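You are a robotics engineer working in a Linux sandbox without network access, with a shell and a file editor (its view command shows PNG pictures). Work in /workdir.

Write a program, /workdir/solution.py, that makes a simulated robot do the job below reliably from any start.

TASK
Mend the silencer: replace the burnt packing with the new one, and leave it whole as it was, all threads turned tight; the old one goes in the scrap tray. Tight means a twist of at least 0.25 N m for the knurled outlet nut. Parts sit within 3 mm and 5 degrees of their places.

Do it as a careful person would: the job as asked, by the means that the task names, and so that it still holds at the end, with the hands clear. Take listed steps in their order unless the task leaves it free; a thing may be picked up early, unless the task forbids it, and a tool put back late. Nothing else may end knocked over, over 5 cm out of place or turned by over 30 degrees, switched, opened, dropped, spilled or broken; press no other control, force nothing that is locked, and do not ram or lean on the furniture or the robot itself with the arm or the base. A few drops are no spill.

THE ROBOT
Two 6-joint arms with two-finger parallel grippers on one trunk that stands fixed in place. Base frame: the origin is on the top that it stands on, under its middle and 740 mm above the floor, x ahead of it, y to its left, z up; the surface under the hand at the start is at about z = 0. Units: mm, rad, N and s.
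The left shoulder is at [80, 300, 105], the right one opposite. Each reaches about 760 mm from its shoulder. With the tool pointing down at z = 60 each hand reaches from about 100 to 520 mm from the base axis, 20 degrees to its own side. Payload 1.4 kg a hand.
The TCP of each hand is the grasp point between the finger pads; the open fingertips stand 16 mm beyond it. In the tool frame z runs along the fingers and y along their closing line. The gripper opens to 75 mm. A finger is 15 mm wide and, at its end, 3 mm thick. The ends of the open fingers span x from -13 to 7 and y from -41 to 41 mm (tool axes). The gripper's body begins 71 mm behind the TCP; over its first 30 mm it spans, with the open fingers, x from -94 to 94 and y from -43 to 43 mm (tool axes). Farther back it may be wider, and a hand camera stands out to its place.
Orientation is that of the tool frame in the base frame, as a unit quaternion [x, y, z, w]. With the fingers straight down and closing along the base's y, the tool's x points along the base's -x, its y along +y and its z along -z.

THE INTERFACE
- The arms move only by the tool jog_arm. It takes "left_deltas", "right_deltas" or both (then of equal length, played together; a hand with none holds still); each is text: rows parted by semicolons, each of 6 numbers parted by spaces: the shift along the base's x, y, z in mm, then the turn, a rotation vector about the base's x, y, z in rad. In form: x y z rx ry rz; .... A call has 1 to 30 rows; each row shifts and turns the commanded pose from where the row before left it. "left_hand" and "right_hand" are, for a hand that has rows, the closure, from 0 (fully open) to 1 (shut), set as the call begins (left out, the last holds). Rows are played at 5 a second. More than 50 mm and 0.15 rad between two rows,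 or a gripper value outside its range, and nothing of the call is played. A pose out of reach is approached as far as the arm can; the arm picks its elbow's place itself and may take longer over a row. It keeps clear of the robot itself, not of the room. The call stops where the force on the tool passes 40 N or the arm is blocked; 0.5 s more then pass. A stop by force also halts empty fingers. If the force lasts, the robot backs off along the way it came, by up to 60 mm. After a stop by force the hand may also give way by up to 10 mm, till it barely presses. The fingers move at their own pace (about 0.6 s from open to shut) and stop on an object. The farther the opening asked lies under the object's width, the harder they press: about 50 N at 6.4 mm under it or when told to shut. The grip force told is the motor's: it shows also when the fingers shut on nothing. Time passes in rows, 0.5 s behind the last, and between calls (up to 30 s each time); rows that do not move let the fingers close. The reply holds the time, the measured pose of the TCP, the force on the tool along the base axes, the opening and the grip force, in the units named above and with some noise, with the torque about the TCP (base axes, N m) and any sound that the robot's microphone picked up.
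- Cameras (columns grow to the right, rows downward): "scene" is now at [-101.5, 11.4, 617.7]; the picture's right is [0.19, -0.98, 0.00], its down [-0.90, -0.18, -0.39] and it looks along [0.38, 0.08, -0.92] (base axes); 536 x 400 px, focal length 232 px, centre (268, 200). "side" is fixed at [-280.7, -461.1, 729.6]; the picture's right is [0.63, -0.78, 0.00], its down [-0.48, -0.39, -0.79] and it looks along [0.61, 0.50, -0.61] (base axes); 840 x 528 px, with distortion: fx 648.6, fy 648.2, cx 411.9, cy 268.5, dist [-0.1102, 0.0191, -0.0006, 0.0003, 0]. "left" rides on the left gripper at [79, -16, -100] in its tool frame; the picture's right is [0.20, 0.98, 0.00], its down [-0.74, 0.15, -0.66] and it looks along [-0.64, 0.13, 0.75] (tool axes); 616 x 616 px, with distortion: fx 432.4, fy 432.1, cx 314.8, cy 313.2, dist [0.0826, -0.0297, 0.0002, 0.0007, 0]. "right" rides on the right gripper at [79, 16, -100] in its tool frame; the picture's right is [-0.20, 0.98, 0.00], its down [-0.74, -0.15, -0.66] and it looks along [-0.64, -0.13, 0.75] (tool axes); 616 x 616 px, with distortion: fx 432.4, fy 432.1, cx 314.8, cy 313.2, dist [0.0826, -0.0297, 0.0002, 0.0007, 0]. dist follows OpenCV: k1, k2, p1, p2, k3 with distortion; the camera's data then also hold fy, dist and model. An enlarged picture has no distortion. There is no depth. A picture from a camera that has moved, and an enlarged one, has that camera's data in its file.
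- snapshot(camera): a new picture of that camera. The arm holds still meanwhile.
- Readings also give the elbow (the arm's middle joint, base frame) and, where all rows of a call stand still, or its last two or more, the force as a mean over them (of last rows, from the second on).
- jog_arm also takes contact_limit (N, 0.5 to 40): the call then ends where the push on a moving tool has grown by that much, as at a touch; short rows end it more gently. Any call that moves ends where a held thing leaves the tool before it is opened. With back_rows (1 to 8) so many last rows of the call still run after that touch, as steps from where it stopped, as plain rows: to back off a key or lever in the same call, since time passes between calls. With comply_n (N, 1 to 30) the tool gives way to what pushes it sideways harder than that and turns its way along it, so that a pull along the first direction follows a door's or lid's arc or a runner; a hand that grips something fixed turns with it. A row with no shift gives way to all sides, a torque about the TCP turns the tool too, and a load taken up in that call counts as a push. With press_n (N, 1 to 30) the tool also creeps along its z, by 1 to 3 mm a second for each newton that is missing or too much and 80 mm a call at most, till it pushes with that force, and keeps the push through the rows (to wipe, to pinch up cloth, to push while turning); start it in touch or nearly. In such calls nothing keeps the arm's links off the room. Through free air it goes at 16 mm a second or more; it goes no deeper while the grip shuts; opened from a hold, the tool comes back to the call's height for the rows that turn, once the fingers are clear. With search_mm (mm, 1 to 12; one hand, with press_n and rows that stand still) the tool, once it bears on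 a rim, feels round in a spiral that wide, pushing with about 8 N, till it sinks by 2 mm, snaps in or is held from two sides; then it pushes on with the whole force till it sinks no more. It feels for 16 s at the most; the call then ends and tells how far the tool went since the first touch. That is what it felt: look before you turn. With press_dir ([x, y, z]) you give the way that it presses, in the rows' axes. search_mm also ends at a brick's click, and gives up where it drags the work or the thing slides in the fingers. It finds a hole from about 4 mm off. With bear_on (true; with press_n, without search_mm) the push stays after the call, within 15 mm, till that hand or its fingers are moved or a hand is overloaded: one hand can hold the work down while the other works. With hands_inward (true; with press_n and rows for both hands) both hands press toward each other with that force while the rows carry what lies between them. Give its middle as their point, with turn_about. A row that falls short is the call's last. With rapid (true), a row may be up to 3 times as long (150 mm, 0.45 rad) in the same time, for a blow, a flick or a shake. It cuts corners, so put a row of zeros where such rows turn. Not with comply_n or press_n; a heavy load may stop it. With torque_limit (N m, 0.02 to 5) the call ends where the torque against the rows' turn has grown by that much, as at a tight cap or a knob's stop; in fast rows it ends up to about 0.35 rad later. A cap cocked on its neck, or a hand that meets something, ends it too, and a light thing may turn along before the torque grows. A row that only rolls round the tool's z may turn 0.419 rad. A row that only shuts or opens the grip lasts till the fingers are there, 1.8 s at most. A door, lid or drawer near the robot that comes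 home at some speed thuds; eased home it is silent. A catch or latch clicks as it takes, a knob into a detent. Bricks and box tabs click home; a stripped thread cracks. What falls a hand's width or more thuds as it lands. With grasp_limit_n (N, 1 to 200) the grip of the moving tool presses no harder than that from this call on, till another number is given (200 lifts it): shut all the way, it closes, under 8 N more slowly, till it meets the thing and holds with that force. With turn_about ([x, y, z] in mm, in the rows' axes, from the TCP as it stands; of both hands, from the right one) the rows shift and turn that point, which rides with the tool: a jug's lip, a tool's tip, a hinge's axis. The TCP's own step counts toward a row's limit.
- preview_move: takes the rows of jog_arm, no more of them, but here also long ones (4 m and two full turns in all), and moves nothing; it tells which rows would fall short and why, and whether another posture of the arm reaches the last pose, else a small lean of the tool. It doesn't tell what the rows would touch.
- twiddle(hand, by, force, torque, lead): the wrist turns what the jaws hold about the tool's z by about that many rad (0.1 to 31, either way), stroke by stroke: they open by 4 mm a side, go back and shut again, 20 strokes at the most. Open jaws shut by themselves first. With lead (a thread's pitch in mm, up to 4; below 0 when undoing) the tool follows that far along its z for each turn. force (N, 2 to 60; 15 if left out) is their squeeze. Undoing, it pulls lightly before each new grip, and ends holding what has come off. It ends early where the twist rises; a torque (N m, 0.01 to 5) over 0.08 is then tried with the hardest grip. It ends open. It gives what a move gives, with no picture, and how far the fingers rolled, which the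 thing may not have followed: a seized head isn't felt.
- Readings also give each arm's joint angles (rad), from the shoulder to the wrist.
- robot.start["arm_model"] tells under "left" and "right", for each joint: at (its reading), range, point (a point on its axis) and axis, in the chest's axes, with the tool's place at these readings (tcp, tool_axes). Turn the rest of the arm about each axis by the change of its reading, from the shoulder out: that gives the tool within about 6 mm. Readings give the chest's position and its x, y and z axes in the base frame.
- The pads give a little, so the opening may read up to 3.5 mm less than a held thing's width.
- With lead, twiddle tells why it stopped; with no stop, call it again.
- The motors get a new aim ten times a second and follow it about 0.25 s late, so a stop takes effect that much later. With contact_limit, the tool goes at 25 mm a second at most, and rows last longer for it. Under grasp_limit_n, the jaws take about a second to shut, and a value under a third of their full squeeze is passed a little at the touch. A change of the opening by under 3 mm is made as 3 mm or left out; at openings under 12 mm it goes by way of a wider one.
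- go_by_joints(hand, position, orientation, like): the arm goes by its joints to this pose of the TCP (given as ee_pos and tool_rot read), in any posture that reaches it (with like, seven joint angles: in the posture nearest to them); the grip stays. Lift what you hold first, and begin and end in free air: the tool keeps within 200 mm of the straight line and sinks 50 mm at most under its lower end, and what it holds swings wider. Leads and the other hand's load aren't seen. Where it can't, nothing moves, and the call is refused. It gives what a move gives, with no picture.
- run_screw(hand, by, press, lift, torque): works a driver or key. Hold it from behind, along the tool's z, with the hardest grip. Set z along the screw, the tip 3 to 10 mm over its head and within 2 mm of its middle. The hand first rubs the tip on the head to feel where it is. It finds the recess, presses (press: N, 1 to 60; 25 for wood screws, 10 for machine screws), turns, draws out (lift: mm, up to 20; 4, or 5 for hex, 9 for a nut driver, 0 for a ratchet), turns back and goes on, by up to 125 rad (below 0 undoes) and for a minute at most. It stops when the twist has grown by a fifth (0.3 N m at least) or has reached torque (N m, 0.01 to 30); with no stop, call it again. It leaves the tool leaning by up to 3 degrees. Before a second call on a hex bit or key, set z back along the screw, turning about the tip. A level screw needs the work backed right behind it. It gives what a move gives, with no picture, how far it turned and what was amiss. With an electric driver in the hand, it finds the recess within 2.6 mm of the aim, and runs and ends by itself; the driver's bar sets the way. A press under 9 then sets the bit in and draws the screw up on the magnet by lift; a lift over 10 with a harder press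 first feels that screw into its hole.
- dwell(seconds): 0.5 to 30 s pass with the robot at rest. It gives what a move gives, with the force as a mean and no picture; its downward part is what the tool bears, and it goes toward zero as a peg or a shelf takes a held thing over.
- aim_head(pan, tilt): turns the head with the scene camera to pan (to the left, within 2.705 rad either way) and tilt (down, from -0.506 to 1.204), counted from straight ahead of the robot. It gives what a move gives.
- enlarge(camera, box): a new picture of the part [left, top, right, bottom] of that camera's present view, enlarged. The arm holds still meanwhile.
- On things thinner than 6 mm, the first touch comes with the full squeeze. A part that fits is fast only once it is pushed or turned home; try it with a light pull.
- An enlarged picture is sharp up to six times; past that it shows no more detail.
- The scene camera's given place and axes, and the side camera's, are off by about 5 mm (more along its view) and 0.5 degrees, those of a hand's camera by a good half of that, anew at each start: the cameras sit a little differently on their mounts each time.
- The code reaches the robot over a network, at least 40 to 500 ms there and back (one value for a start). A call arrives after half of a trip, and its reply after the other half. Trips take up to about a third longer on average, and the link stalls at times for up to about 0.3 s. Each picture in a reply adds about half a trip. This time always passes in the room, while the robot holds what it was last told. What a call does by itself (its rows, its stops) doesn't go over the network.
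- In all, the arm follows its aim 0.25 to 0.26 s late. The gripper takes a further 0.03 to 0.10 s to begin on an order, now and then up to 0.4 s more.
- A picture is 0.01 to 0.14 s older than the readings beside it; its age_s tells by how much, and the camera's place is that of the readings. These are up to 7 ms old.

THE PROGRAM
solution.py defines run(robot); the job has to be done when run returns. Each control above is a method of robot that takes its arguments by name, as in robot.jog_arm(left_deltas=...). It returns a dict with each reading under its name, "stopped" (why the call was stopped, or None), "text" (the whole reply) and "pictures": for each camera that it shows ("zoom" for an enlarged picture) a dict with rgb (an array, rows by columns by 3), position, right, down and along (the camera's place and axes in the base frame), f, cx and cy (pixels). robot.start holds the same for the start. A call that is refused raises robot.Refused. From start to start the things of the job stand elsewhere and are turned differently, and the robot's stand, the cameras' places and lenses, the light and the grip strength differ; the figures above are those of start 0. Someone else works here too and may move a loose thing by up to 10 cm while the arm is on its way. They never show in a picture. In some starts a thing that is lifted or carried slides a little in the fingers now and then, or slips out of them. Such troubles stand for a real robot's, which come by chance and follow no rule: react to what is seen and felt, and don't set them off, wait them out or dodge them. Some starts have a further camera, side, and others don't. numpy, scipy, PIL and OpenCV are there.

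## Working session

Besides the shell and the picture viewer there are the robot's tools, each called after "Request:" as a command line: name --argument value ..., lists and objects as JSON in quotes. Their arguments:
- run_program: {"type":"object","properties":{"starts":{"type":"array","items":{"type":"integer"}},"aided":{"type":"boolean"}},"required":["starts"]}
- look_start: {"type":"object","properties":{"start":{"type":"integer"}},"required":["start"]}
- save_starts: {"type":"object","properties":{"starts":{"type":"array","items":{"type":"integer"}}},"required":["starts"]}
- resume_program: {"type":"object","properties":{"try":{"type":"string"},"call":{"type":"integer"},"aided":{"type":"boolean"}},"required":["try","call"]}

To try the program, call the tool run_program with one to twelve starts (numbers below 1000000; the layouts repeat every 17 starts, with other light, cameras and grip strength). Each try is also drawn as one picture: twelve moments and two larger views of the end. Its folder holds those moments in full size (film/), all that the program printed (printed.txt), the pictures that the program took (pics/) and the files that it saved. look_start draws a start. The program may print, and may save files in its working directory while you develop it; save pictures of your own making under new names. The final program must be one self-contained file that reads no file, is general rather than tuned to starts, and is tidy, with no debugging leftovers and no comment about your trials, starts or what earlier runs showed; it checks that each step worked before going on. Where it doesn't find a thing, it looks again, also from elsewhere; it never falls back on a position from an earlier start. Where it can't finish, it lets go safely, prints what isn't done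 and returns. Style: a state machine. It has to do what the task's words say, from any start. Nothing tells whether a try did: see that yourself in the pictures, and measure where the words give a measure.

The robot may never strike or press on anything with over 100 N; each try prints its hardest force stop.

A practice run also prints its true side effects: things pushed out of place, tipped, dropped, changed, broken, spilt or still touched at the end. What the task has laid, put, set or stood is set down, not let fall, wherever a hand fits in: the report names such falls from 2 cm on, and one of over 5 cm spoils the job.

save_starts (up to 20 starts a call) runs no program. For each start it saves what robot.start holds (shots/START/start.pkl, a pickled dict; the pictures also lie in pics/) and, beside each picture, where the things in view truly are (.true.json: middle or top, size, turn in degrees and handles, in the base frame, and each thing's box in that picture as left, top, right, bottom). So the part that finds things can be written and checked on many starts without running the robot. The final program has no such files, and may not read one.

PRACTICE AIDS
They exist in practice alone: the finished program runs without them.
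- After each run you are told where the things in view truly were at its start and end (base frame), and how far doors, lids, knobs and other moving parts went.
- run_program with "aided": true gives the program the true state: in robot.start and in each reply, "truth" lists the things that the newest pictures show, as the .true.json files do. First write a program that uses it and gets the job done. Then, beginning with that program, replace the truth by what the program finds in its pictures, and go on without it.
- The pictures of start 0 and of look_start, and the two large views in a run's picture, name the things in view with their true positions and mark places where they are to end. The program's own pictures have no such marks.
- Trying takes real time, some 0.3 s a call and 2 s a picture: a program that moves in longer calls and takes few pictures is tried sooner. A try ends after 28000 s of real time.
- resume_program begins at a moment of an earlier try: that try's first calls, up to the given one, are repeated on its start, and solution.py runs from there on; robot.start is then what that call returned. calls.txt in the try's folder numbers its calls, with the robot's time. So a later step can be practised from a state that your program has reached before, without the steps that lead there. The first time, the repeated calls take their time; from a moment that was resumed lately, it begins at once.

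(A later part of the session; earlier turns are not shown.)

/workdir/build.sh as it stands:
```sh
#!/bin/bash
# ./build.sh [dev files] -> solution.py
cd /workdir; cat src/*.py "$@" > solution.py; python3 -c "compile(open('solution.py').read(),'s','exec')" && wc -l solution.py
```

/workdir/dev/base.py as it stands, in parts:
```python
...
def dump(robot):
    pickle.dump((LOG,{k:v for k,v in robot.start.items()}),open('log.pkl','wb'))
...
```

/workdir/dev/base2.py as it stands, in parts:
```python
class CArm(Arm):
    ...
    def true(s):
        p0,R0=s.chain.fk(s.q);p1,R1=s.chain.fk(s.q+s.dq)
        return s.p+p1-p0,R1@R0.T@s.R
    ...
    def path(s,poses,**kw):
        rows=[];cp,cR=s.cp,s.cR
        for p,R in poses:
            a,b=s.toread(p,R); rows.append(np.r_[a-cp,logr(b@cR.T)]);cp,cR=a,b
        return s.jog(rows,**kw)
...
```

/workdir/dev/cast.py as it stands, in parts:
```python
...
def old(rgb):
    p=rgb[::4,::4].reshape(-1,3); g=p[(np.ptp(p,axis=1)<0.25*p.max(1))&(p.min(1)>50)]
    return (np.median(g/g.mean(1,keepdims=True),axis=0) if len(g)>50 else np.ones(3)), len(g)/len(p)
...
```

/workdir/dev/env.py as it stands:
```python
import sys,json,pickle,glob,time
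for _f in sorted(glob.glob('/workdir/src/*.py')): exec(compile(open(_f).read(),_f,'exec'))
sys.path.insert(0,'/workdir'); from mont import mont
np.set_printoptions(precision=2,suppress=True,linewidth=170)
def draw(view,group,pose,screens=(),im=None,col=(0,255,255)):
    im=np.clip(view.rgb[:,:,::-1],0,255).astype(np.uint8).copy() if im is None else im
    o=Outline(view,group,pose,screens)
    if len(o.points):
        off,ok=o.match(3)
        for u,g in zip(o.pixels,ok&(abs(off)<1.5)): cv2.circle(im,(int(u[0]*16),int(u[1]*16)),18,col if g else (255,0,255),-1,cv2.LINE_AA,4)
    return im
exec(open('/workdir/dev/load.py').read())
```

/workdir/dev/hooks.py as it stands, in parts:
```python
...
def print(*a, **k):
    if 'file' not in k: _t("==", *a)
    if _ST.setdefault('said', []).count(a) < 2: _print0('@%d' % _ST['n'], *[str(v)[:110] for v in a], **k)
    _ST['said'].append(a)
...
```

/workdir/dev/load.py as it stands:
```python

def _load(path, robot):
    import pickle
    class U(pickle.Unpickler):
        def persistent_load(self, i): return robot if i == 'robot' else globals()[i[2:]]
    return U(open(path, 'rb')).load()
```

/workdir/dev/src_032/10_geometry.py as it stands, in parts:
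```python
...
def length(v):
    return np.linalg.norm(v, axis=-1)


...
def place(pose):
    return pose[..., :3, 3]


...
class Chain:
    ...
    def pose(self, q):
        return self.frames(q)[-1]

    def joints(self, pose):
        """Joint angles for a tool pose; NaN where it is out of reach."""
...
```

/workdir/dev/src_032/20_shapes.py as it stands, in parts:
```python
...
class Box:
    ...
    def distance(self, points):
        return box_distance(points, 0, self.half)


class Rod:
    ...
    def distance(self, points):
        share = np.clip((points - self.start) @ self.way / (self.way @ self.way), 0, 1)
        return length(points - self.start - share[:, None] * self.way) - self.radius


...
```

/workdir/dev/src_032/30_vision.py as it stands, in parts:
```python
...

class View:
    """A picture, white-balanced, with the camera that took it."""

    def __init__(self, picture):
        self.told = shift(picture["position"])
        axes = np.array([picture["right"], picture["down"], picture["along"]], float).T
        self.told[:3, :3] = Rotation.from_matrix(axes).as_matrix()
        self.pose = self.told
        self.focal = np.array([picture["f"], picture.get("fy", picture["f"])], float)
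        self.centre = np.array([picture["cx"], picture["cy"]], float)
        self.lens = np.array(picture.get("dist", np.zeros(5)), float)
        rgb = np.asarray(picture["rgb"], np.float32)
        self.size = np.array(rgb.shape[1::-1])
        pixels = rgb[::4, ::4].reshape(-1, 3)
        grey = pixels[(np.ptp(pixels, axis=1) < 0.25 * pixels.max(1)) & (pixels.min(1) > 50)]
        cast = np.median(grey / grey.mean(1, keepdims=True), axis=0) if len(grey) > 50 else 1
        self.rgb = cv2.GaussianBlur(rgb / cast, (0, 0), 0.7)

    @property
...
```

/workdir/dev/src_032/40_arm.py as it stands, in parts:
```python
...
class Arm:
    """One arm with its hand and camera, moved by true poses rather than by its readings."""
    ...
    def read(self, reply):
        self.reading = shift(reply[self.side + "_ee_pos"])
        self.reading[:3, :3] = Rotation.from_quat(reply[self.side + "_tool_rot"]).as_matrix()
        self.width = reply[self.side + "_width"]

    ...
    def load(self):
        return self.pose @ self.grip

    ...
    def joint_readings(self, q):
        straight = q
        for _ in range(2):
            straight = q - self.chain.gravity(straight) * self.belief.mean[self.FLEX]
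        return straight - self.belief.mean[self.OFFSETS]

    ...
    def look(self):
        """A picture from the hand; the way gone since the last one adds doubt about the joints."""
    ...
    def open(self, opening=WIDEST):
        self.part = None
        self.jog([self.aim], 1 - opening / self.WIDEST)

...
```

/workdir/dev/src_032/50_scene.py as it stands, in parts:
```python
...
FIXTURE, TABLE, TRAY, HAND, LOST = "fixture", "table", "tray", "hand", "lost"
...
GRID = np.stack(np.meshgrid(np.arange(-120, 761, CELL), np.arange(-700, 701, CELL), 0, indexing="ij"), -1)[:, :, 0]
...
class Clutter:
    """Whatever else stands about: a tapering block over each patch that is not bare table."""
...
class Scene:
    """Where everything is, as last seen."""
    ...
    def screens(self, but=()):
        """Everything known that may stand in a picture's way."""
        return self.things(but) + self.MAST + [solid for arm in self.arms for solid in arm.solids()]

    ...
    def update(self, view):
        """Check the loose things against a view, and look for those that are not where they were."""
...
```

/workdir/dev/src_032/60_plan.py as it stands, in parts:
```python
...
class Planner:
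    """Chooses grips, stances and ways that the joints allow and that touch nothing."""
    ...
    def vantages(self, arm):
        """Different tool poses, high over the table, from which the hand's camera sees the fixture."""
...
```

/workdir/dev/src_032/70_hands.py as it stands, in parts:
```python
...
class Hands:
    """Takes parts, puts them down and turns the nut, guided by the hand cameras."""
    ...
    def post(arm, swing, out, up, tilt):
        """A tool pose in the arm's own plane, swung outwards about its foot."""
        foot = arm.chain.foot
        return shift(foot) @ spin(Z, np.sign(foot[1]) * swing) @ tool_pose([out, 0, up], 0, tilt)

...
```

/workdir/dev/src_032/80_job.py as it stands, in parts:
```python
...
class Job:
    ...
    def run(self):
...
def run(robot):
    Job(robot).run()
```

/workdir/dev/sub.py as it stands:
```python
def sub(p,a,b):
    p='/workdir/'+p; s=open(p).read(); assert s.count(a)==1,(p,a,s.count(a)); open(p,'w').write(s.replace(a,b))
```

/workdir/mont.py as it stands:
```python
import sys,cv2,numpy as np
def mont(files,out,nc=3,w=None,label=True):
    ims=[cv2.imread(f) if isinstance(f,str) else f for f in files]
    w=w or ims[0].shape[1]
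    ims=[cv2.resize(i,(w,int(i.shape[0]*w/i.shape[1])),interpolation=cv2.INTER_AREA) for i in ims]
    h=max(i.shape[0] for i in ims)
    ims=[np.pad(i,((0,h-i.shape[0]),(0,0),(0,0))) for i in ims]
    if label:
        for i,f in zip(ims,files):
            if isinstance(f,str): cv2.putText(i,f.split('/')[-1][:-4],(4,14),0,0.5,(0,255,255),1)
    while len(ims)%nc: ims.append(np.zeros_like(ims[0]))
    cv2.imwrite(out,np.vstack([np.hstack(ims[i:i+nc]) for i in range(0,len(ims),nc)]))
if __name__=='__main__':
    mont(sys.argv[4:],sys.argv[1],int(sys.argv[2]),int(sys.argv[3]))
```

```bash
cd /workdir && cat > /tmp/e.py <<'EOF'
import sys; sys.path.insert(0,'dev')
from sub import sub
sub('src/30_vision.py','''        pixels = rgb[::4, ::4].reshape(-1, 3)
        grey = pixels[(np.ptp(pixels, axis=1) < 0.25 * pixels.max(1)) & (pixels.min(1) > 50)]
        cast = np.median(grey / grey.mean(1, keepdims=True), axis=0) if len(grey) > 50 else 1
        self.rgb = cv2.GaussianBlur(rgb / cast, (0, 0), 0.7)
''','''        self.rgb = cv2.GaussianBlur(rgb / colour_cast(rgb), (0, 0), 0.7)
''')
sub('src/30_vision.py','''class View:
''','''def colour_cast(rgb):
    """The commonest tint among the well-lit pixels: most of the workplace is grey."""
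    pixels = rgb[::4, ::4].reshape(-1, 3) + 1
    lit = pixels[pixels.mean(1) >= 0.4 * np.percentile(pixels.mean(1), 90)]
    tints = lit / lit.mean(1, keepdims=True)
    cast = np.median(tints, axis=0)
    for _ in range(3):
        off = length(tints - cast)
        cast = np.median(tints[off <= np.median(off)], axis=0)
    return cast


class View:
''')
EOF
python3 /tmp/e.py
cat > dev/cams.py <<'EOF'
exec(open('/workdir/dev/env.py').read())
from PIL import Image
import os,re
seen={}
for d in sorted(glob.glob('/workdir/runs/*_start*'))+sorted(glob.glob('/workdir/shots/*')):
    s=int(re.findall(r'(\d+)$',d)[0])
    if os.path.exists(d+'/pics/000_scene.png'): seen[s]=d
R=[]
for s,d in seen.items():
    for c in ('scene','left','right'):
        rgb=np.array(Image.open(d+'/pics/000_%s.png'%c).convert('RGB'),np.float32); m=colour_cast(rgb); g=rgb.mean(-1)
        b=cv2.GaussianBlur(g,(0,0),2); lit=(b>0.6*np.median(g))&(b<240)
        noise=1.48*np.median(np.abs(g-b)[lit])
        g1=np.abs(np.gradient(cv2.GaussianBlur(g,(0,0),0.5))).max(0); g3=np.abs(np.gradient(cv2.GaussianBlur(g,(0,0),3))).max(0)
        R.append(dict(s=s,c=c,path=d+'/pics/000_%s.png'%c,cast=np.ptp(m)/m.max(),med=np.median(g),sat=(rgb.min(-1)>245).mean(),noise=noise,sharp=np.percentile(g1,99.5)/np.percentile(g3,99.5),
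            colour=np.percentile(np.ptp(rgb/m,axis=-1)/(rgb.mean(-1)+30),99.5),black=np.percentile(g,1)))
pickle.dump(R,open('/tmp/cams.pkl','wb')); print(len(seen))
for k in ('cast','med','sat','noise','sharp','colour','black'):
    for grp in (('scene',),('left','right')):
        Q=sorted([r for r in R if r['c'] in grp],key=lambda r:r[k]); f=lambda L:' '.join('%d%s:%.2f'%(r['s'],r['c'][0],r[k]) for r in L)
        print(k,grp[0],'|',f(Q[:4]),'| med %.2f |'%Q[len(Q)//2][k],f(Q[-5:]))
EOF
python3 dev/cams.py
```

```text
188
cast scene | 251s:0.00 200s:0.00 6s:0.00 290s:0.01 | med 0.05 | 27s:0.12 202s:0.13 45s:0.13 266s:0.16 113s:0.32
cast left | 245l:0.00 231r:0.00 121l:0.00 240l:0.00 | med 0.04 | 75l:0.16 268r:0.16 47l:0.17 21l:0.17 249r:0.23
med scene | 206s:124.67 204s:126.33 5s:128.33 218s:130.00 | med 160.67 | 51s:192.67 270s:193.33 72s:203.00 203s:213.33 287s:215.00
med left | 287l:107.33 121r:109.00 269l:109.67 229l:110.00 | med 145.33 | 64r:177.00 50r:177.33 71l:180.67 116r:189.67 120l:202.33
sat scene | 2s:0.00 5s:0.00 6s:0.00 37s:0.00 | med 0.00 | 106s:0.05 275s:0.05 287s:0.06 203s:0.21 72s:0.25
sat left | 0l:0.00 0r:0.00 2l:0.00 2r:0.00 | med 0.00 | 234r:0.02 246l:0.02 64r:0.02 71l:0.07 120l:0.10
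noise scene | 29s:1.03 253s:1.10 37s:1.12 268s:1.19 | med 2.08 | 9s:3.28 277s:3.42 243s:3.56 71s:3.57 72s:4.39
noise left | 297r:0.59 298r:0.61 0r:0.61 7r:0.62 | med 1.22 | 15l:2.54 14l:2.55 250l:2.62 102l:2.63 287l:2.80
sharp scene | 48s:3.15 212s:3.16 280s:3.19 227s:3.23 | med 3.74 | 13s:4.60 225s:4.61 265s:4.68 105s:4.70 243s:4.71
sharp left | 268r:1.97 107l:2.00 267r:2.06 203r:2.07 | med 2.71 | 21l:3.45 202l:3.47 241l:3.53 48l:3.55 116l:3.66
colour scene | 251s:0.71 56s:0.74 230s:0.77 42s:0.77 | med 0.95 | 37s:1.24 270s:1.26 7s:1.27 285s:1.28 114s:1.29
colour left | 121r:0.04 261r:0.04 269r:0.04 298r:0.05 | med 0.13 | 120l:1.11 65l:1.11 246l:1.12 218l:1.12 14l:1.12
black scene | 67s:3.33 247s:4.67 121s:5.33 210s:5.67 | med 16.00 | 31s:26.33 72s:27.00 114s:27.67 231s:28.00 270s:28.00
black left | 3l:2.67 121r:3.00 269l:3.33 45r:3.67 | med 6.67 | 75l:13.67 246l:14.33 33l:14.67 237l:14.67 261r:14.67
```

```bash
cd /workdir && python3 - <<'EOF'
import pickle,shutil,subprocess
R={'%d%s'%(r['s'],r['c'][0]):r['path'] for r in pickle.load(open('/tmp/cams.pkl','rb'))}
F=[]
for k in '266s 203s 287s 72s 206s 212s 249r 268r 267r 287l 246l 250l'.split():
    shutil.copy(R[k],'/tmp/%s.png'%k); F.append('/tmp/%s.png'%k)
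subprocess.run(['python3','mont.py','view/a.png','6','260']+F)
EOF
cat > /tmp/c2.py <<'EOF'
__name__='x'
exec(open('/workdir/dev/cast.py').read())
worst=[]
for d in sorted(glob.glob('/workdir/runs/03[25]_start*'))[::2]+['/workdir/runs/035_start113']:
    by={}
    for p in sorted(glob.glob(d+'/pics/*.png')):
        c=p.split('_')[-1][:-4]; c='scene' if c=='zoom' else c
        rgb=np.array(Image.open(p).convert('RGB'),np.float32); by.setdefault(c,[]).append((p,colour_cast(rgb),old(rgb)[0]))
    for c,L in by.items():
        m=np.median([l[1] for l in L],axis=0)
        worst+=[(np.abs(l[1]-m).max(),np.abs(l[2]-m).max(),l[0][14:]) for l in L]
worst.sort(reverse=True); print(len(worst)); [print('%.3f %.3f %s'%w) for w in worst[:10]]
print(np.percentile([w[0] for w in worst],[50,90,99]),np.percentile([w[1] for w in worst if '113' not in w[2]],[50,90,99,100]))
EOF
python3 /tmp/c2.py
```

```text
1900
0.050 0.010 032_start110/pics/439_zoom.png
0.050 0.010 032_start110/pics/356_zoom.png
0.050 0.010 032_start110/pics/320_zoom.png
0.050 0.010 032_start110/pics/256_zoom.png
0.050 0.010 032_start110/pics/212_zoom.png
0.042 0.035 035_start116/pics/240_right.png
0.039 0.031 035_start116/pics/214_zoom.png
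0.039 0.032 035_start116/pics/320_zoom.png
0.039 0.032 035_start116/pics/446_zoom.png
0.039 0.031 035_start116/pics/356_zoom.png
[0.   0.01 0.03] [0.   0.01 0.03 0.03]
```

View /workdir/view/a.png

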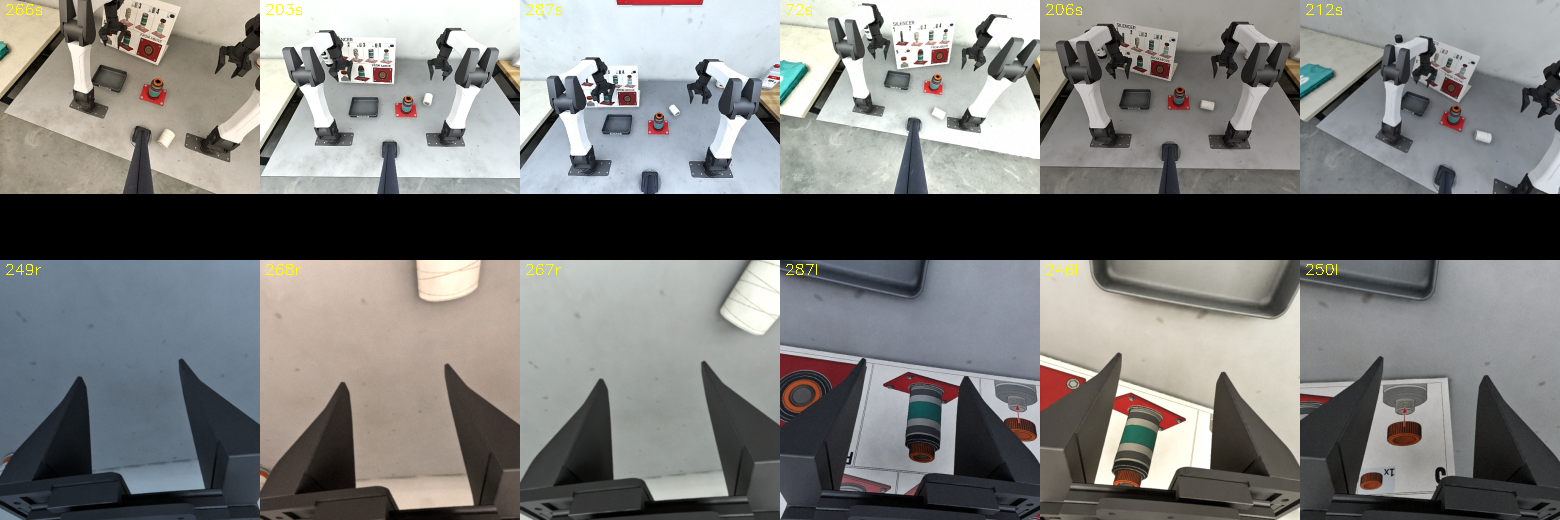

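```bash
cd /workdir && cat > /tmp/e.py <<'EOF'
import sys; sys.path.insert(0,'dev')
from sub import sub
sub('src/30_vision.py','''    """The commonest tint among the well-lit pixels: most of the workplace is grey."""
    pixels = rgb[::4, ::4].reshape(-1, 3) + 1
    lit = pixels[pixels.mean(1) >= 0.4 * np.percentile(pixels.mean(1), 90)]
    tints = lit / lit.mean(1, keepdims=True)
    cast = np.median(tints, axis=0)
    for _ in range(3):
        off = length(tints - cast)
        cast = np.median(tints[off <= np.median(off)], axis=0)
    return cast
''','''    """The usual tint of the well-lit pixels: most of the workplace is grey."""
    pixels = rgb[::4, ::4].reshape(-1, 3) + 1
    lit = pixels[pixels.mean(1) >= 0.3 * np.percentile(pixels.mean(1), 90)]
    return np.median(lit / lit.mean(1, keepdims=True), axis=0)
''')
EOF
python3 /tmp/e.py; python3 /tmp/c2.py | tail -7
python3 - <<'EOF'
import json,pickle
t=json.load(open('/workdir/shots/204/pics/000_scene.true.json')); print(str(t)[:700])
EOF
```

```text
0.043 0.011 032_start110/pics/320_zoom.png
0.043 0.011 032_start110/pics/256_zoom.png
0.042 0.011 032_start110/pics/212_zoom.png
0.039 0.037 035_start116/pics/240_right.png
0.037 0.009 032_start108/pics/266_right.png
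0.036 0.007 032_start102/pics/251_right.png
[0.   0.01 0.03] [0.   0.01 0.03 0.04]
{'time_s': 0.0, 'things': [{'name': 'new packing', 'centre': [254.0, -203.0, 25.0], 'size': [51.0, 51.0, 70.0], 'yaw': -119.0, 'tilt': 90, 'foot_top_z': [0.0, 51.0], 'box': [346, 168, 376, 199]}, {'name': 'silencer can', 'centre': [240.0, 0.0, 59.0], 'size': [58.0, 58.0, 90.0], 'yaw': -90.0, 'tilt': 0, 'foot_top_z': [14.0, 104.0], 'box': [274, 165, 299, 191]}, {'name': 'silencer end cap', 'centre': [240.0, 0.0, 106.0], 'size': [58.0, 58.0, 20.0], 'yaw': -90.0, 'tilt': 0, 'foot_top_z': [96.0, 116.0], 'box': [275, 153, 300, 174]}, {'name': 'knurled outlet nut', 'centre': [240.0, 0.0, 124.0], 'size': [41.0, 41.0, 17.0], 'yaw': -90.0, 'tilt': 0, 'foot_top_z': [116.0, 133.0], 'box': [279, 149, 29
```

```bash
cd /workdir && cat > dev/stress.py <<'EOF'
exec(open('/workdir/dev/env.py').read())
from PIL import Image
import os,re
TR={}
for s in range(200,240):
    for o in json.load(open('/workdir/shots/%d/pics/000_scene.true.json'%s))['things']:
        if 'centre' in o: TR.setdefault(s%17,{})[o['name']]=np.array(o['centre'])
START=pickle.load(open('/workdir/shots/204/start.pkl','rb'))
def pic(p): return dict(json.load(open(p[:-4]+'.json')),rgb=np.array(Image.open(p).convert('RGB'),np.float32))
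class Fake:
    Refused=KeyError; start=START
    def __init__(s,d,level,tint,blur=0):
        P=sorted(glob.glob(d+'/pics/*.png')); k=[i for i,p in enumerate(P) if p.endswith('scene.png')][1]; s.wide=pic(P[k]); s.z=[]
        for p in P[k+1:]:
            if not p.endswith('zoom.png'): break
            s.z.append(pic(p))
        s.z.sort(key=lambda z:z['f']); s.n=0; s.blur=blur
        s.gain=np.array(tint)/colour_cast(s.wide['rgb'])*level/np.median(s.wide['rgb'])
    def out(s,p):
        rgb=cv2.GaussianBlur(p['rgb'],(0,0),s.blur) if s.blur else p['rgb']
        return dict(p,rgb=np.clip(rgb*s.gain,0,255).astype(np.uint8))
    def aim_head(s,**k): pass
    def snapshot(s,camera): return {'pictures':{'scene':s.out(s.wide)}}
    def enlarge(s,camera,box):
        s.n+=1; w=s.wide; k=400/(box[3]-box[1]); f=w['f']*k; cx=(w['cx']-(box[0]+box[2])/2)*k+268; cy=(w['cy']-(box[1]+box[3])/2)*k+200
        im=np.zeros((400,536,3),np.float32)
        for z in [w]+s.z:
            a=f/z['f']; src=z['rgb'] if a>0.7 else cv2.GaussianBlur(z['rgb'],(0,0),0.4/a)
            cv2.warpAffine(src,np.array([[a,0,cx-a*z['cx']],[0,a,cy-a*z['cy']]]),(536,400),im,cv2.INTER_LINEAR,cv2.BORDER_TRANSPARENT)
        return {'pictures':{'zoom':s.out(dict(w,rgb=im,f=f,cx=cx,cy=cy))}}
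ARMS=None
def trial(d,level,tint,blur=0):
    global ARMS
    r=Fake(d,level,tint,blur)
    if ARMS is None:
        ARMS=[Arm(r,'left'),Arm(r,'right')]
        for a in ARMS: a.reading=a.aim=a.chain.pose(a.joint_readings(a.joints(Hands.post(a,*Hands.ASIDE))))
    sc=Scene(r,ARMS); v=sc.head.look(); sc.update(v); t=TR[int(re.findall(r'(\d+)$',d)[0])%17]; msg=[]
    if sc.fixture is None: return sc,r,['NO FIXTURE']
    for p,k in ((sc.can,'silencer can'),(sc.tray,'scrap tray'),(sc.new,'new packing')):
        if p.where==LOST: msg.append('lost '+p.name)
        elif k in t and length((place(p.pose)-t[k])[:2])>18: msg.append('WRONG %s %d'%(p.name,length((place(p.pose)-t[k])[:2])))
    sc.clutter=Clutter(v,sc.screens()); pl=Planner(sc)
    if not all(next(pl.vantages(a),None) is not None for a in ARMS): msg.append('NO VANTAGE')
    if sc.new.where!=LOST and sc.clutter.distance(place(sc.new.pose)[None])[0]<35: msg.append('clutter at packing %d'%sc.clutter.distance(place(sc.new.pose)[None])[0])
    near=(length(GRID-place(sc.fixture))<170)&(GRID[...,0]>120); busy=(sc.clutter.field[near]<0).mean()
    if busy>0.03: msg.append('busy %.2f'%busy)
    return sc,r,msg
CASES={'plain':(160,(1,1,1)),'dark':(105,(1,1,1)),'bright':(215,(1,1,1)),'glare':(235,(1,1,1)),'pink':(150,(1.25,.96,.79)),'blue':(150,(.79,1,1.21)),'green':(150,(.92,1.14,.94)),'brightpink':(200,(1.15,.98,.87))}
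if __name__=='__main__':
    D=sorted(glob.glob('/workdir/runs/032_start*'))+sorted(glob.glob('/workdir/runs/035_start*'))[:5]
    for c in sys.argv[1:]:
        out=[]; n=0
        for d in D:
            sc,r,msg=trial(d,*CASES[c]); n+=r.n
            if msg: out.append(d[-3:]+': '+', '.join(msg))
        print(c,'zooms %.1f'%(n/len(D)),'|',' | '.join(out),flush=True)
EOF
export OMP_NUM_THREADS=1; time ( (python3 dev/stress.py plain dark bright glare > /tmp/s1.txt 2>&1 &  python3 dev/stress.py pink blue green brightpink > /tmp/s2.txt 2>&1; wait) ); cat /tmp/s1.txt /tmp/s2.txt
```

```text
plain zooms 3.0 | 102: busy 0.03 | 105: busy 0.05 | 109: busy 0.03
dark zooms 3.0 | 102: busy 0.03 | 105: busy 0.05 | 109: busy 0.03
bright zooms 3.0 | 102: busy 0.03 | 105: busy 0.05 | 109: busy 0.03
glare zooms 3.2 | 105: busy 0.05 | 109: busy 0.03 | 113: lost new packing
pink zooms 3.0 | 102: busy 0.03 | 105: busy 0.05 | 109: busy 0.03
blue zooms 3.0 | 102: busy 0.03 | 105: busy 0.05 | 109: busy 0.03
green zooms 3.0 | 102: busy 0.03 | 105: busy 0.05 | 109: busy 0.03
brightpink zooms 3.0 | 102: busy 0.03 | 105: busy 0.05 | 109: busy 0.03
real	6m7.874s
user	11m31.666s
sys	0m27.091s
```

```bash
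cd /workdir && ./build.sh && cp solution.py dev/solution_036.txt && rm -rf dev/src_036 && cp -r src dev/src_036 && awk 'length>120' solution.py; diff dev/solution_032.txt solution.py
```

```text
1867 solution.py
452a453,459
> def colour_cast(rgb):
>     """The usual tint of the well-lit pixels: most of the workplace is grey."""
>     pixels = rgb[::4, ::4].reshape(-1, 3) + 1
>     lit = pixels[pixels.mean(1) >= 0.3 * np.percentile(pixels.mean(1), 90)]
>     return np.median(lit / lit.mean(1, keepdims=True), axis=0)
> 
> 
466,469c473
<         pixels = rgb[::4, ::4].reshape(-1, 3)
<         grey = pixels[(np.ptp(pixels, axis=1) < 0.25 * pixels.max(1)) & (pixels.min(1) > 50)]
<         cast = np.median(grey / grey.mean(1, keepdims=True), axis=0) if len(grey) > 50 else 1
<         self.rgb = cv2.GaussianBlur(rgb / cast, (0, 0), 0.7)
---
>         self.rgb = cv2.GaussianBlur(rgb / colour_cast(rgb), (0, 0), 0.7)
```

Request:
run_program --starts '[113,203,206,212,246,249,250,266,267,268,270,287]'

```text
start 113: the program ran to its end; ended at 736 s after 433 calls; force stops 0; side effects: none; picture: runs/042_start113/film.png
truly, at the start (base frame, mm): new packing middle [31.0, -109.0, 25.0], turned 69.0 degrees; silencer can middle [240.0, 0.0, 59.0], turned -90.0 degrees; silencer end cap middle [240.0, 0.0, 106.0], turned -90.0 degrees; knurled outlet nut middle [240.0, 0.0, 124.0], turned -90.0 degrees; scrap tray top [250.0, 260.0, 4.0], turned -90.0 degrees; leaflet middle [571.0, 217.0, 133.0], turned -99.0 degrees; scrap tray middle [250.0, 260.0, 18.0], turned -90.0 degrees; anti-seize tin middle [660.0, -580.0, 35.0], turned -67.0 degrees; spray can middle [660.0, 600.0, 105.0], turned -114.0 degrees
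truly, at the end (base frame, mm): new packing middle [241.0, 0.0, 59.0], turned -119.0 degrees; silencer can middle [241.0, 0.0, 59.0], turned -100.0 degrees; silencer end cap middle [240.0, 0.0, 106.0], turned -103.0 degrees; knurled outlet nut middle [240.0, 0.0, 124.0], turned -99.0 degrees; burnt packing middle [257.0, 257.0, 39.0], turned -4.0 degrees; scrap tray top [250.0, 260.0, 4.0], turned -90.0 degrees; scrap tray middle [250.0, 260.0, 18.0], turned -90.0 degrees
The silencer is mended.

start 203: the program ran to its end; ended at 749 s after 377 calls; force stops 0; side effects: none; picture: runs/042_start203/film.png
truly, at the start (base frame, mm): new packing middle [303.0, -245.0, 25.0], turned -111.0 degrees; silencer can middle [240.0, -100.0, 59.0], turned -90.0 degrees; silencer end cap middle [240.0, -100.0, 106.0], turned -90.0 degrees; knurled outlet nut middle [240.0, -100.0, 124.0], turned -90.0 degrees; scrap tray top [250.0, 160.0, 4.0], turned -90.0 degrees; leaflet middle [555.0, 177.0, 133.0], turned -92.0 degrees; scrap tray middle [250.0, 160.0, 18.0], turned -90.0 degrees; spray can middle [660.0, 500.0, 105.0], turned -114.0 degrees
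truly, at the end (base frame, mm): new packing middle [239.0, -101.0, 59.0], turned -83.0 degrees; silencer can middle [240.0, -101.0, 59.0], turned -90.0 degrees; silencer end cap middle [240.0, -101.0, 106.0], turned -92.0 degrees; knurled outlet nut middle [240.0, -100.0, 124.0], turned 25.0 degrees; burnt packing middle [255.0, 157.0, 39.0], turned -32.0 degrees; scrap tray top [250.0, 160.0, 4.0], turned -90.0 degrees; scrap tray middle [250.0, 160.0, 18.0], turned -90.0 degrees
Setback: the right arm stopped: stopped in row 5 (right hand): the held thing left the tool; the commanded pose is now the measured one.
The silencer is mended.

start 206: the program ran to its end; ended at 742 s after 409 calls; force stops 0; side effects: none; picture: runs/042_start206/film.png
truly, at the start (base frame, mm): new packing middle [258.0, -215.0, 25.0], turned -13.0 degrees; silencer can middle [290.0, -50.0, 59.0], turned -90.0 degrees; silencer end cap middle [290.0, -50.0, 106.0], turned -90.0 degrees; knurled outlet nut middle [290.0, -50.0, 124.0], turned -90.0 degrees; scrap tray top [300.0, 210.0, 4.0], turned -90.0 degrees; scrap tray middle [300.0, 210.0, 18.0], turned -90.0 degrees; leaflet middle [612.0, 174.0, 133.0], turned -107.0 degrees; spray can middle [710.0, 550.0, 105.0], turned -114.0 degrees
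truly, at the end (base frame, mm): new packing middle [290.0, -50.0, 59.0], turned -126.0 degrees; silencer can middle [290.0, -49.0, 59.0], turned -96.0 degrees; silencer end cap middle [290.0, -49.0, 106.0], turned -97.0 degrees; knurled outlet nut middle [290.0, -50.0, 125.0], turned -71.0 degrees; burnt packing middle [307.0, 207.0, 39.0], turned -31.0 degrees; scrap tray top [300.0, 210.0, 4.0], turned -90.0 degrees; scrap tray middle [300.0, 210.0, 18.0], turned -90.0 degrees
The silencer is mended.

start 212: the program ran to its end; ended at 726 s after 394 calls; force stops 0; side effects: none; picture: runs/042_start212/film.png
truly, at the start (base frame, mm): new packing middle [251.0, -120.0, 25.0], turned 8.0 degrees; silencer can middle [290.0, 50.0, 59.0], turned -90.0 degrees; silencer end cap middle [290.0, 50.0, 106.0], turned -90.0 degrees; knurled outlet nut middle [290.0, 50.0, 124.0], turned -90.0 degrees; scrap tray top [300.0, 310.0, 4.0], turned -90.0 degrees; scrap tray middle [300.0, 310.0, 18.0], turned -90.0 degrees; leaflet middle [575.0, 235.0, 133.0], turned -104.0 degrees; anti-seize tin middle [710.0, -530.0, 35.0], turned -67.0 degrees
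truly, at the end (base frame, mm): 
The silencer is mended.

start 246: the program ran to its end; ended at 787 s after 387 calls; force stops 0; side effects: none; picture: runs/042_start246/film.png
truly, at the start (base frame, mm): new packing middle [251.0, -120.0, 25.0], turned 8.0 degrees; silencer can middle [290.0, 50.0, 59.0], turned -90.0 degrees; silencer end cap middle [290.0, 50.0, 106.0], turned -90.0 degrees; knurled outlet nut middle [290.0, 50.0, 124.0], turned -90.0 degrees; scrap tray top [300.0, 310.0, 4.0], turned -90.0 degrees; scrap tray middle [300.0, 310.0, 18.0], turned -90.0 degrees; leaflet middle [575.0, 235.0, 133.0], turned -104.0 degrees; anti-seize tin middle [710.0, -530.0, 35.0], turned -67.0 degrees
truly, at the end (base frame, mm): 
Setback: the nut is not seen in the hand.
The silencer is mended.

start 249: the program ran to its end; ended at 819 s after 468 calls; force stops 0; side effects: none; picture: runs/042_start249/film.png
truly, at the start (base frame, mm): new packing middle [31.0, -109.0, 25.0], turned 69.0 degrees; silencer can middle [240.0, 0.0, 59.0], turned -90.0 degrees; silencer end cap middle [240.0, 0.0, 106.0], turned -90.0 degrees; knurled outlet nut middle [240.0, 0.0, 124.0], turned -90.0 degrees; scrap tray top [250.0, 260.0, 4.0], turned -90.0 degrees; leaflet middle [571.0, 217.0, 133.0], turned -99.0 degrees; scrap tray middle [250.0, 260.0, 18.0], turned -90.0 degrees; anti-seize tin middle [660.0, -580.0, 35.0], turned -67.0 degrees; spray can middle [660.0, 600.0, 105.0], turned -114.0 degrees
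truly, at the end (base frame, mm): new packing middle [240.0, 0.0, 59.0], turned -105.0 degrees; silencer can middle [240.0, 1.0, 59.0], turned -100.0 degrees; silencer end cap middle [240.0, 0.0, 106.0], turned -101.0 degrees; knurled outlet nut middle [240.0, 0.0, 124.0], turned -74.0 degrees; burnt packing middle [255.0, 260.0, 39.0], turned -11.0 degrees; scrap tray top [250.0, 260.0, 4.0], turned -90.0 degrees; scrap tray middle [250.0, 260.0, 18.0], turned -90.0 degrees
Setback: the left arm stopped: stopped in row 6 (left hand): the held thing left the tool; the commanded pose is now the measured one.
The silencer is mended.

start 250: the program ran to its end; ended at 752 s after 428 calls; force stops 0; side effects: none; picture: runs/042_start250/film.png
truly, at the start (base frame, mm): new packing middle [379.0, -182.0, 25.0], turned -124.0 degrees; silencer can middle [290.0, -50.0, 59.0], turned -90.0 degrees; silencer end cap middle [290.0, -50.0, 106.0], turned -90.0 degrees; knurled outlet nut middle [290.0, -50.0, 124.0], turned -90.0 degrees; scrap tray top [300.0, 210.0, 4.0], turned -90.0 degrees; scrap tray middle [300.0, 210.0, 18.0], turned -90.0 degrees; leaflet middle [593.0, 139.0, 133.0], turned -80.0 degrees; spray can middle [710.0, 550.0, 105.0], turned -114.0 degrees
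truly, at the end (base frame, mm): new packing middle [291.0, -50.0, 59.0], turned -71.0 degrees; silencer can middle [290.0, -50.0, 59.0], turned -95.0 degrees; silencer end cap middle [290.0, -50.0, 106.0], turned -99.0 degrees; knurled outlet nut middle [290.0, -50.0, 125.0], turned -41.0 degrees; burnt packing middle [307.0, 208.0, 39.0], turned -26.0 degrees; scrap tray top [300.0, 210.0, 4.0], turned -90.0 degrees; scrap tray middle [300.0, 210.0, 18.0], turned -90.0 degrees
The silencer is mended.

start 266: the program ran to its end; ended at 755 s after 444 calls; force stops 0; side effects: none; picture: runs/042_start266/film.png
truly, at the start (base frame, mm): new packing middle [31.0, -109.0, 25.0], turned 69.0 degrees; silencer can middle [240.0, 0.0, 59.0], turned -90.0 degrees; silencer end cap middle [240.0, 0.0, 106.0], turned -90.0 degrees; knurled outlet nut middle [240.0, 0.0, 124.0], turned -90.0 degrees; scrap tray top [250.0, 260.0, 4.0], turned -90.0 degrees; leaflet middle [571.0, 217.0, 133.0], turned -99.0 degrees; scrap tray middle [250.0, 260.0, 18.0], turned -90.0 degrees; anti-seize tin middle [660.0, -580.0, 35.0], turned -67.0 degrees; spray can middle [660.0, 600.0, 105.0], turned -114.0 degrees
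truly, at the end (base frame, mm): new packing middle [240.0, 0.0, 59.0], turned -104.0 degrees; silencer can middle [241.0, 1.0, 59.0], turned -90.0 degrees; silencer end cap middle [240.0, 1.0, 106.0], turned -91.0 degrees; knurled outlet nut middle [240.0, 0.0, 125.0], turned -71.0 degrees; burnt packing middle [258.0, 257.0, 39.0], turned -11.0 degrees; scrap tray top [250.0, 260.0, 4.0], turned -90.0 degrees; scrap tray middle [250.0, 260.0, 18.0], turned -90.0 degrees
Setback: the right arm stopped: right hand out of reach, approached as far as the arm can.
The silencer is mended.

start 267: the program ran to its end; ended at 895 s after 427 calls; force stops 0; side effects: none; picture: runs/042_start267/film.png
truly, at the start (base frame, mm): new packing middle [379.0, -182.0, 25.0], turned -124.0 degrees; silencer can middle [290.0, -50.0, 59.0], turned -90.0 degrees; silencer end cap middle [290.0, -50.0, 106.0], turned -90.0 degrees; knurled outlet nut middle [290.0, -50.0, 124.0], turned -90.0 degrees; scrap tray top [300.0, 210.0, 4.0], turned -90.0 degrees; scrap tray middle [300.0, 210.0, 18.0], turned -90.0 degrees; leaflet middle [593.0, 139.0, 133.0], turned -80.0 degrees; spray can middle [710.0, 550.0, 105.0], turned -114.0 degrees
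truly, at the end (base frame, mm): new packing middle [290.0, -50.0, 59.0], turned -75.0 degrees; silencer can middle [291.0, -50.0, 59.0], turned -91.0 degrees; silencer end cap middle [291.0, -50.0, 106.0], turned -91.0 degrees; knurled outlet nut middle [290.0, -50.0, 124.0], turned -58.0 degrees; burnt packing middle [302.0, 208.0, 39.0], turned -20.0 degrees; scrap tray top [300.0, 210.0, 4.0], turned -90.0 degrees; scrap tray middle [300.0, 210.0, 18.0], turned -90.0 degrees
The silencer is mended.

start 268: the program ran to its end; ended at 808 s after 459 calls; force stops 0; side effects: none; picture: runs/042_start268/film.png
truly, at the start (base frame, mm): new packing middle [330.0, -246.0, 25.0], turned -87.0 degrees; silencer can middle [290.0, -100.0, 59.0], turned -90.0 degrees; silencer end cap middle [290.0, -100.0, 106.0], turned -90.0 degrees; knurled outlet nut middle [290.0, -100.0, 124.0], turned -90.0 degrees; scrap tray top [300.0, 160.0, 4.0], turned -90.0 degrees; scrap tray middle [300.0, 160.0, 18.0], turned -90.0 degrees; leaflet middle [644.0, 176.0, 133.0], turned -83.0 degrees; spray can middle [710.0, 500.0, 105.0], turned -114.0 degrees
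truly, at the end (base frame, mm): new packing middle [290.0, -100.0, 59.0], turned -79.0 degrees; silencer can middle [291.0, -100.0, 59.0], turned -75.0 degrees; silencer end cap middle [290.0, -100.0, 106.0], turned -81.0 degrees; knurled outlet nut middle [290.0, -100.0, 125.0], turned -67.0 degrees; burnt packing middle [305.0, 157.0, 39.0], turned -49.0 degrees; scrap tray top [300.0, 160.0, 4.0], turned -90.0 degrees; scrap tray middle [300.0, 160.0, 18.0], turned -90.0 degrees
Setback: the can does not come down to its place.
Setback: the can does not come down to its place.
Setback: the can does not come down to its place.
Setback: the can does not come down to its place.
The silencer is mended.

start 270: the program ran to its end; ended at 778 s after 435 calls; force stops 0; side effects: none; picture: runs/042_start270/film.png
truly, at the start (base frame, mm): new packing middle [410.0, -169.0, 25.0], turned -64.0 degrees; silencer can middle [290.0, -50.0, 59.0], turned -90.0 degrees; silencer end cap middle [290.0, -50.0, 106.0], turned -90.0 degrees; knurled outlet nut middle [290.0, -50.0, 124.0], turned -90.0 degrees; scrap tray top [300.0, 210.0, 4.0], turned -90.0 degrees; leaflet middle [549.0, 301.0, 133.0], turned -88.0 degrees; scrap tray middle [300.0, 210.0, 18.0], turned -90.0 degrees
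truly, at the end (base frame, mm): new packing middle [290.0, -50.0, 59.0], turned -74.0 degrees; silencer can middle [290.0, -50.0, 59.0], turned -99.0 degrees; silencer end cap middle [290.0, -50.0, 106.0], turned -95.0 degrees; knurled outlet nut middle [290.0, -50.0, 125.0], turned -56.0 degrees; burnt packing middle [305.0, 208.0, 39.0], turned -15.0 degrees; scrap tray top [300.0, 210.0, 4.0], turned -90.0 degrees; scrap tray middle [300.0, 210.0, 18.0], turned -90.0 degrees; leaflet middle [549.0, 301.0, 133.0], turned -88.0 degrees
The silencer is mended.

start 287: the program ran to its end; ended at 783 s after 442 calls; force stops 0; side effects: none; picture: runs/042_start287/film.png
truly, at the start (base frame, mm): new packing middle [410.0, -169.0, 25.0], turned -64.0 degrees; silencer can middle [290.0, -50.0, 59.0], turned -90.0 degrees; silencer end cap middle [290.0, -50.0, 106.0], turned -90.0 degrees; knurled outlet nut middle [290.0, -50.0, 124.0], turned -90.0 degrees; scrap tray top [300.0, 210.0, 4.0], turned -90.0 degrees; leaflet middle [549.0, 301.0, 133.0], turned -88.0 degrees; scrap tray middle [300.0, 210.0, 18.0], turned -90.0 degrees; spray can middle [710.0, 550.0, 105.0], turned -114.0 degrees
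truly, at the end (base frame, mm): new packing middle [291.0, -50.0, 59.0], turned -69.0 degrees; silencer can middle [291.0, -50.0, 59.0], turned -100.0 degrees; silencer end cap middle [290.0, -50.0, 106.0], turned -102.0 degrees; knurled outlet nut middle [290.0, -50.0, 124.0], turned -66.0 degrees; burnt packing middle [303.0, 210.0, 39.0], turned -28.0 degrees; scrap tray top [300.0, 210.0, 4.0], turned -90.0 degrees; scrap tray middle [300.0, 210.0, 18.0], turned -90.0 degrees; leaflet middle [549.0, 301.0, 133.0], turned -88.0 degrees
The silencer is mended.
```

```bash
cd /workdir
for s in 203 249 246 266 268; do echo -n "$s: "; ls runs/042_start$s/pics/*.png | sed 's/.*\///; s/.png//' | awk -F_ '{c=substr($2,1,1); if(c=="z")next; if(c==p&&c!="s"){n++; l=$1; next} if(p!="")printf "%s%s-%s(%d) ",p,f,l,n; p=c;f=$1;l=$1;n=1} END{printf "%s%s\n",p,f}'; done
```

```text
203: l000-000(1) r000-000(1) s000-000(1) s000-000(1) s005-005(1) s009-009(1) l012-014(2) r019-117(13) s125-125(1) l133-156(9) s159-159(1) l168-182(6) s183-183(1) l186-191(3) s193-193(1) r203-235(13) s237-237(1) l246-301(24) s304-304(1) r312-337(11) s339-339(1) r344-414(11) s418
249: l000-000(1) r000-000(1) s000-000(1) s000-000(1) s005-005(1) s009-009(1) l012-014(2) r020-022(2) l030-141(18) s143-143(1) r151-176(9) s178-178(1) l187-201(6) s202-202(1) l205-210(3) s212-212(1) r253-285(13) s287-287(1) r296-353(24) s355-355(1) l363-372(4) s379-379(1) l387-413(11) s415-415(1) l420-505(14) s508
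246: l000-000(1) r000-000(1) s000-000(1) s000-000(1) s005-005(1) s010-010(1) l013-015(2) r020-022(2) l028-123(14) s130-130(1) r138-162(9) s164-164(1) l173-186(6) s187-187(1) l190-195(3) s197-197(1) l207-239(13) s242-242(1) r251-303(24) s305-305(1) l313-339(11) s341-341(1) l346-424(14) s427
266: l000-000(1) r000-000(1) s000-000(1) s000-000(1) s005-005(1) s009-009(1) l012-014(2) r020-022(2) l030-142(18) s144-144(1) r152-178(9) s180-180(1) l189-203(6) s204-204(1) l207-212(3) s214-214(1) r225-229(3) s235-235(1) r261-292(13) s295-295(1) r304-358(24) s360-360(1) l368-394(11) s396-396(1) l401-482(15) s485
268: l000-000(1) r000-000(1) s000-000(1) s000-000(1) s005-005(1) s009-009(1) l012-014(2) r019-139(20) s141-141(1) r149-225(29) s228-228(1) l238-254(6) s255-255(1) l258-263(3) s265-265(1) r276-310(13) s312-312(1) r322-375(24) s377-377(1) r385-409(11) s412-412(1) r417-497(15) s502
```

```bash
cd /workdir && python3 - <<'EOF'
import glob,os,shutil,subprocess
def pick(s,lo,hi,c):
    return [p for p in sorted(glob.glob('runs/042_start%d/pics/*_%s.png'%(s,c))) if lo<=int(os.path.basename(p)[:3])<=hi]
F=[]
def add(s,L):
    for p in L:
        q='/tmp/%d_%s'%(s,os.path.basename(p)[:5]+'.png'); shutil.copy(p,q); F.append(q)
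add(203,pick(203,117,117,'right')+pick(203,126,132,'zoom')[-1:]+pick(203,133,133,'left'))
add(249,pick(249,372,372,'left')+pick(249,379,379,'scene')+pick(249,387,387,'left'))
add(246,pick(246,115,123,'left')[-2:]+pick(246,130,130,'scene'))
add(246,pick(246,424,424,'left')+pick(246,427,427,'scene'))
add(212,pick(212,300,999,'scene')[-1:])
L=pick(268,149,225,'right'); add(268,[L[5],L[9],L[14],L[20],L[-2]]+pick(268,228,228,'scene'))
subprocess.run(['python3','mont.py','view/a.png','6','260']+F); print(F)
EOF
```

```text
['/tmp/203_117_r.png', '/tmp/203_129_z.png', '/tmp/203_133_l.png', '/tmp/249_372_l.png', '/tmp/249_379_s.png', '/tmp/249_387_l.png', '/tmp/246_120_l.png', '/tmp/246_123_l.png', '/tmp/246_130_s.png', '/tmp/246_424_l.png', '/tmp/246_427_s.png', '/tmp/212_432_s.png', '/tmp/268_167_r.png', '/tmp/268_176_r.png', '/tmp/268_189_r.png', '/tmp/268_205_r.png', '/tmp/268_222_r.png', '/tmp/268_228_s.png']
```

View /workdir/view/a.png

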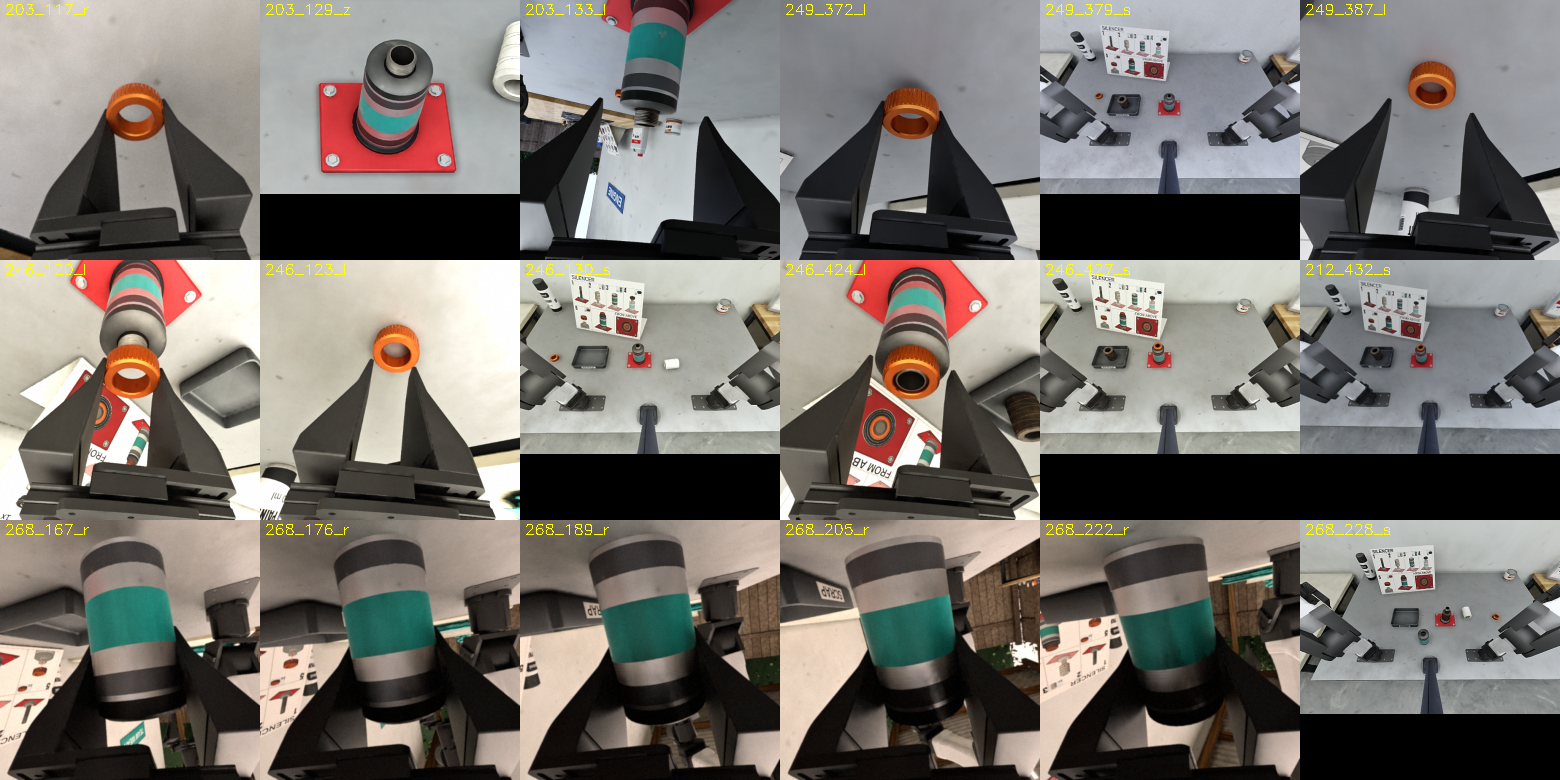

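```bash
cd /workdir && ./build.sh dev/hooks.py; cat tr.sh
```

```text
1978 solution.py
#!/bin/bash
# tr.sh run from to [grep -v pattern]
awk -v a=$2 -v b=$3 '($1+0>=a && $1+0<=b)' runs/$1/trace.txt | grep -Ev "${4:-^$}" | sed -e 's/<transfer//; s/<run//g; s/  */ /g; s/\[ /[/g; s/ \]/]/g' | cut -c1-${5:-175}
```

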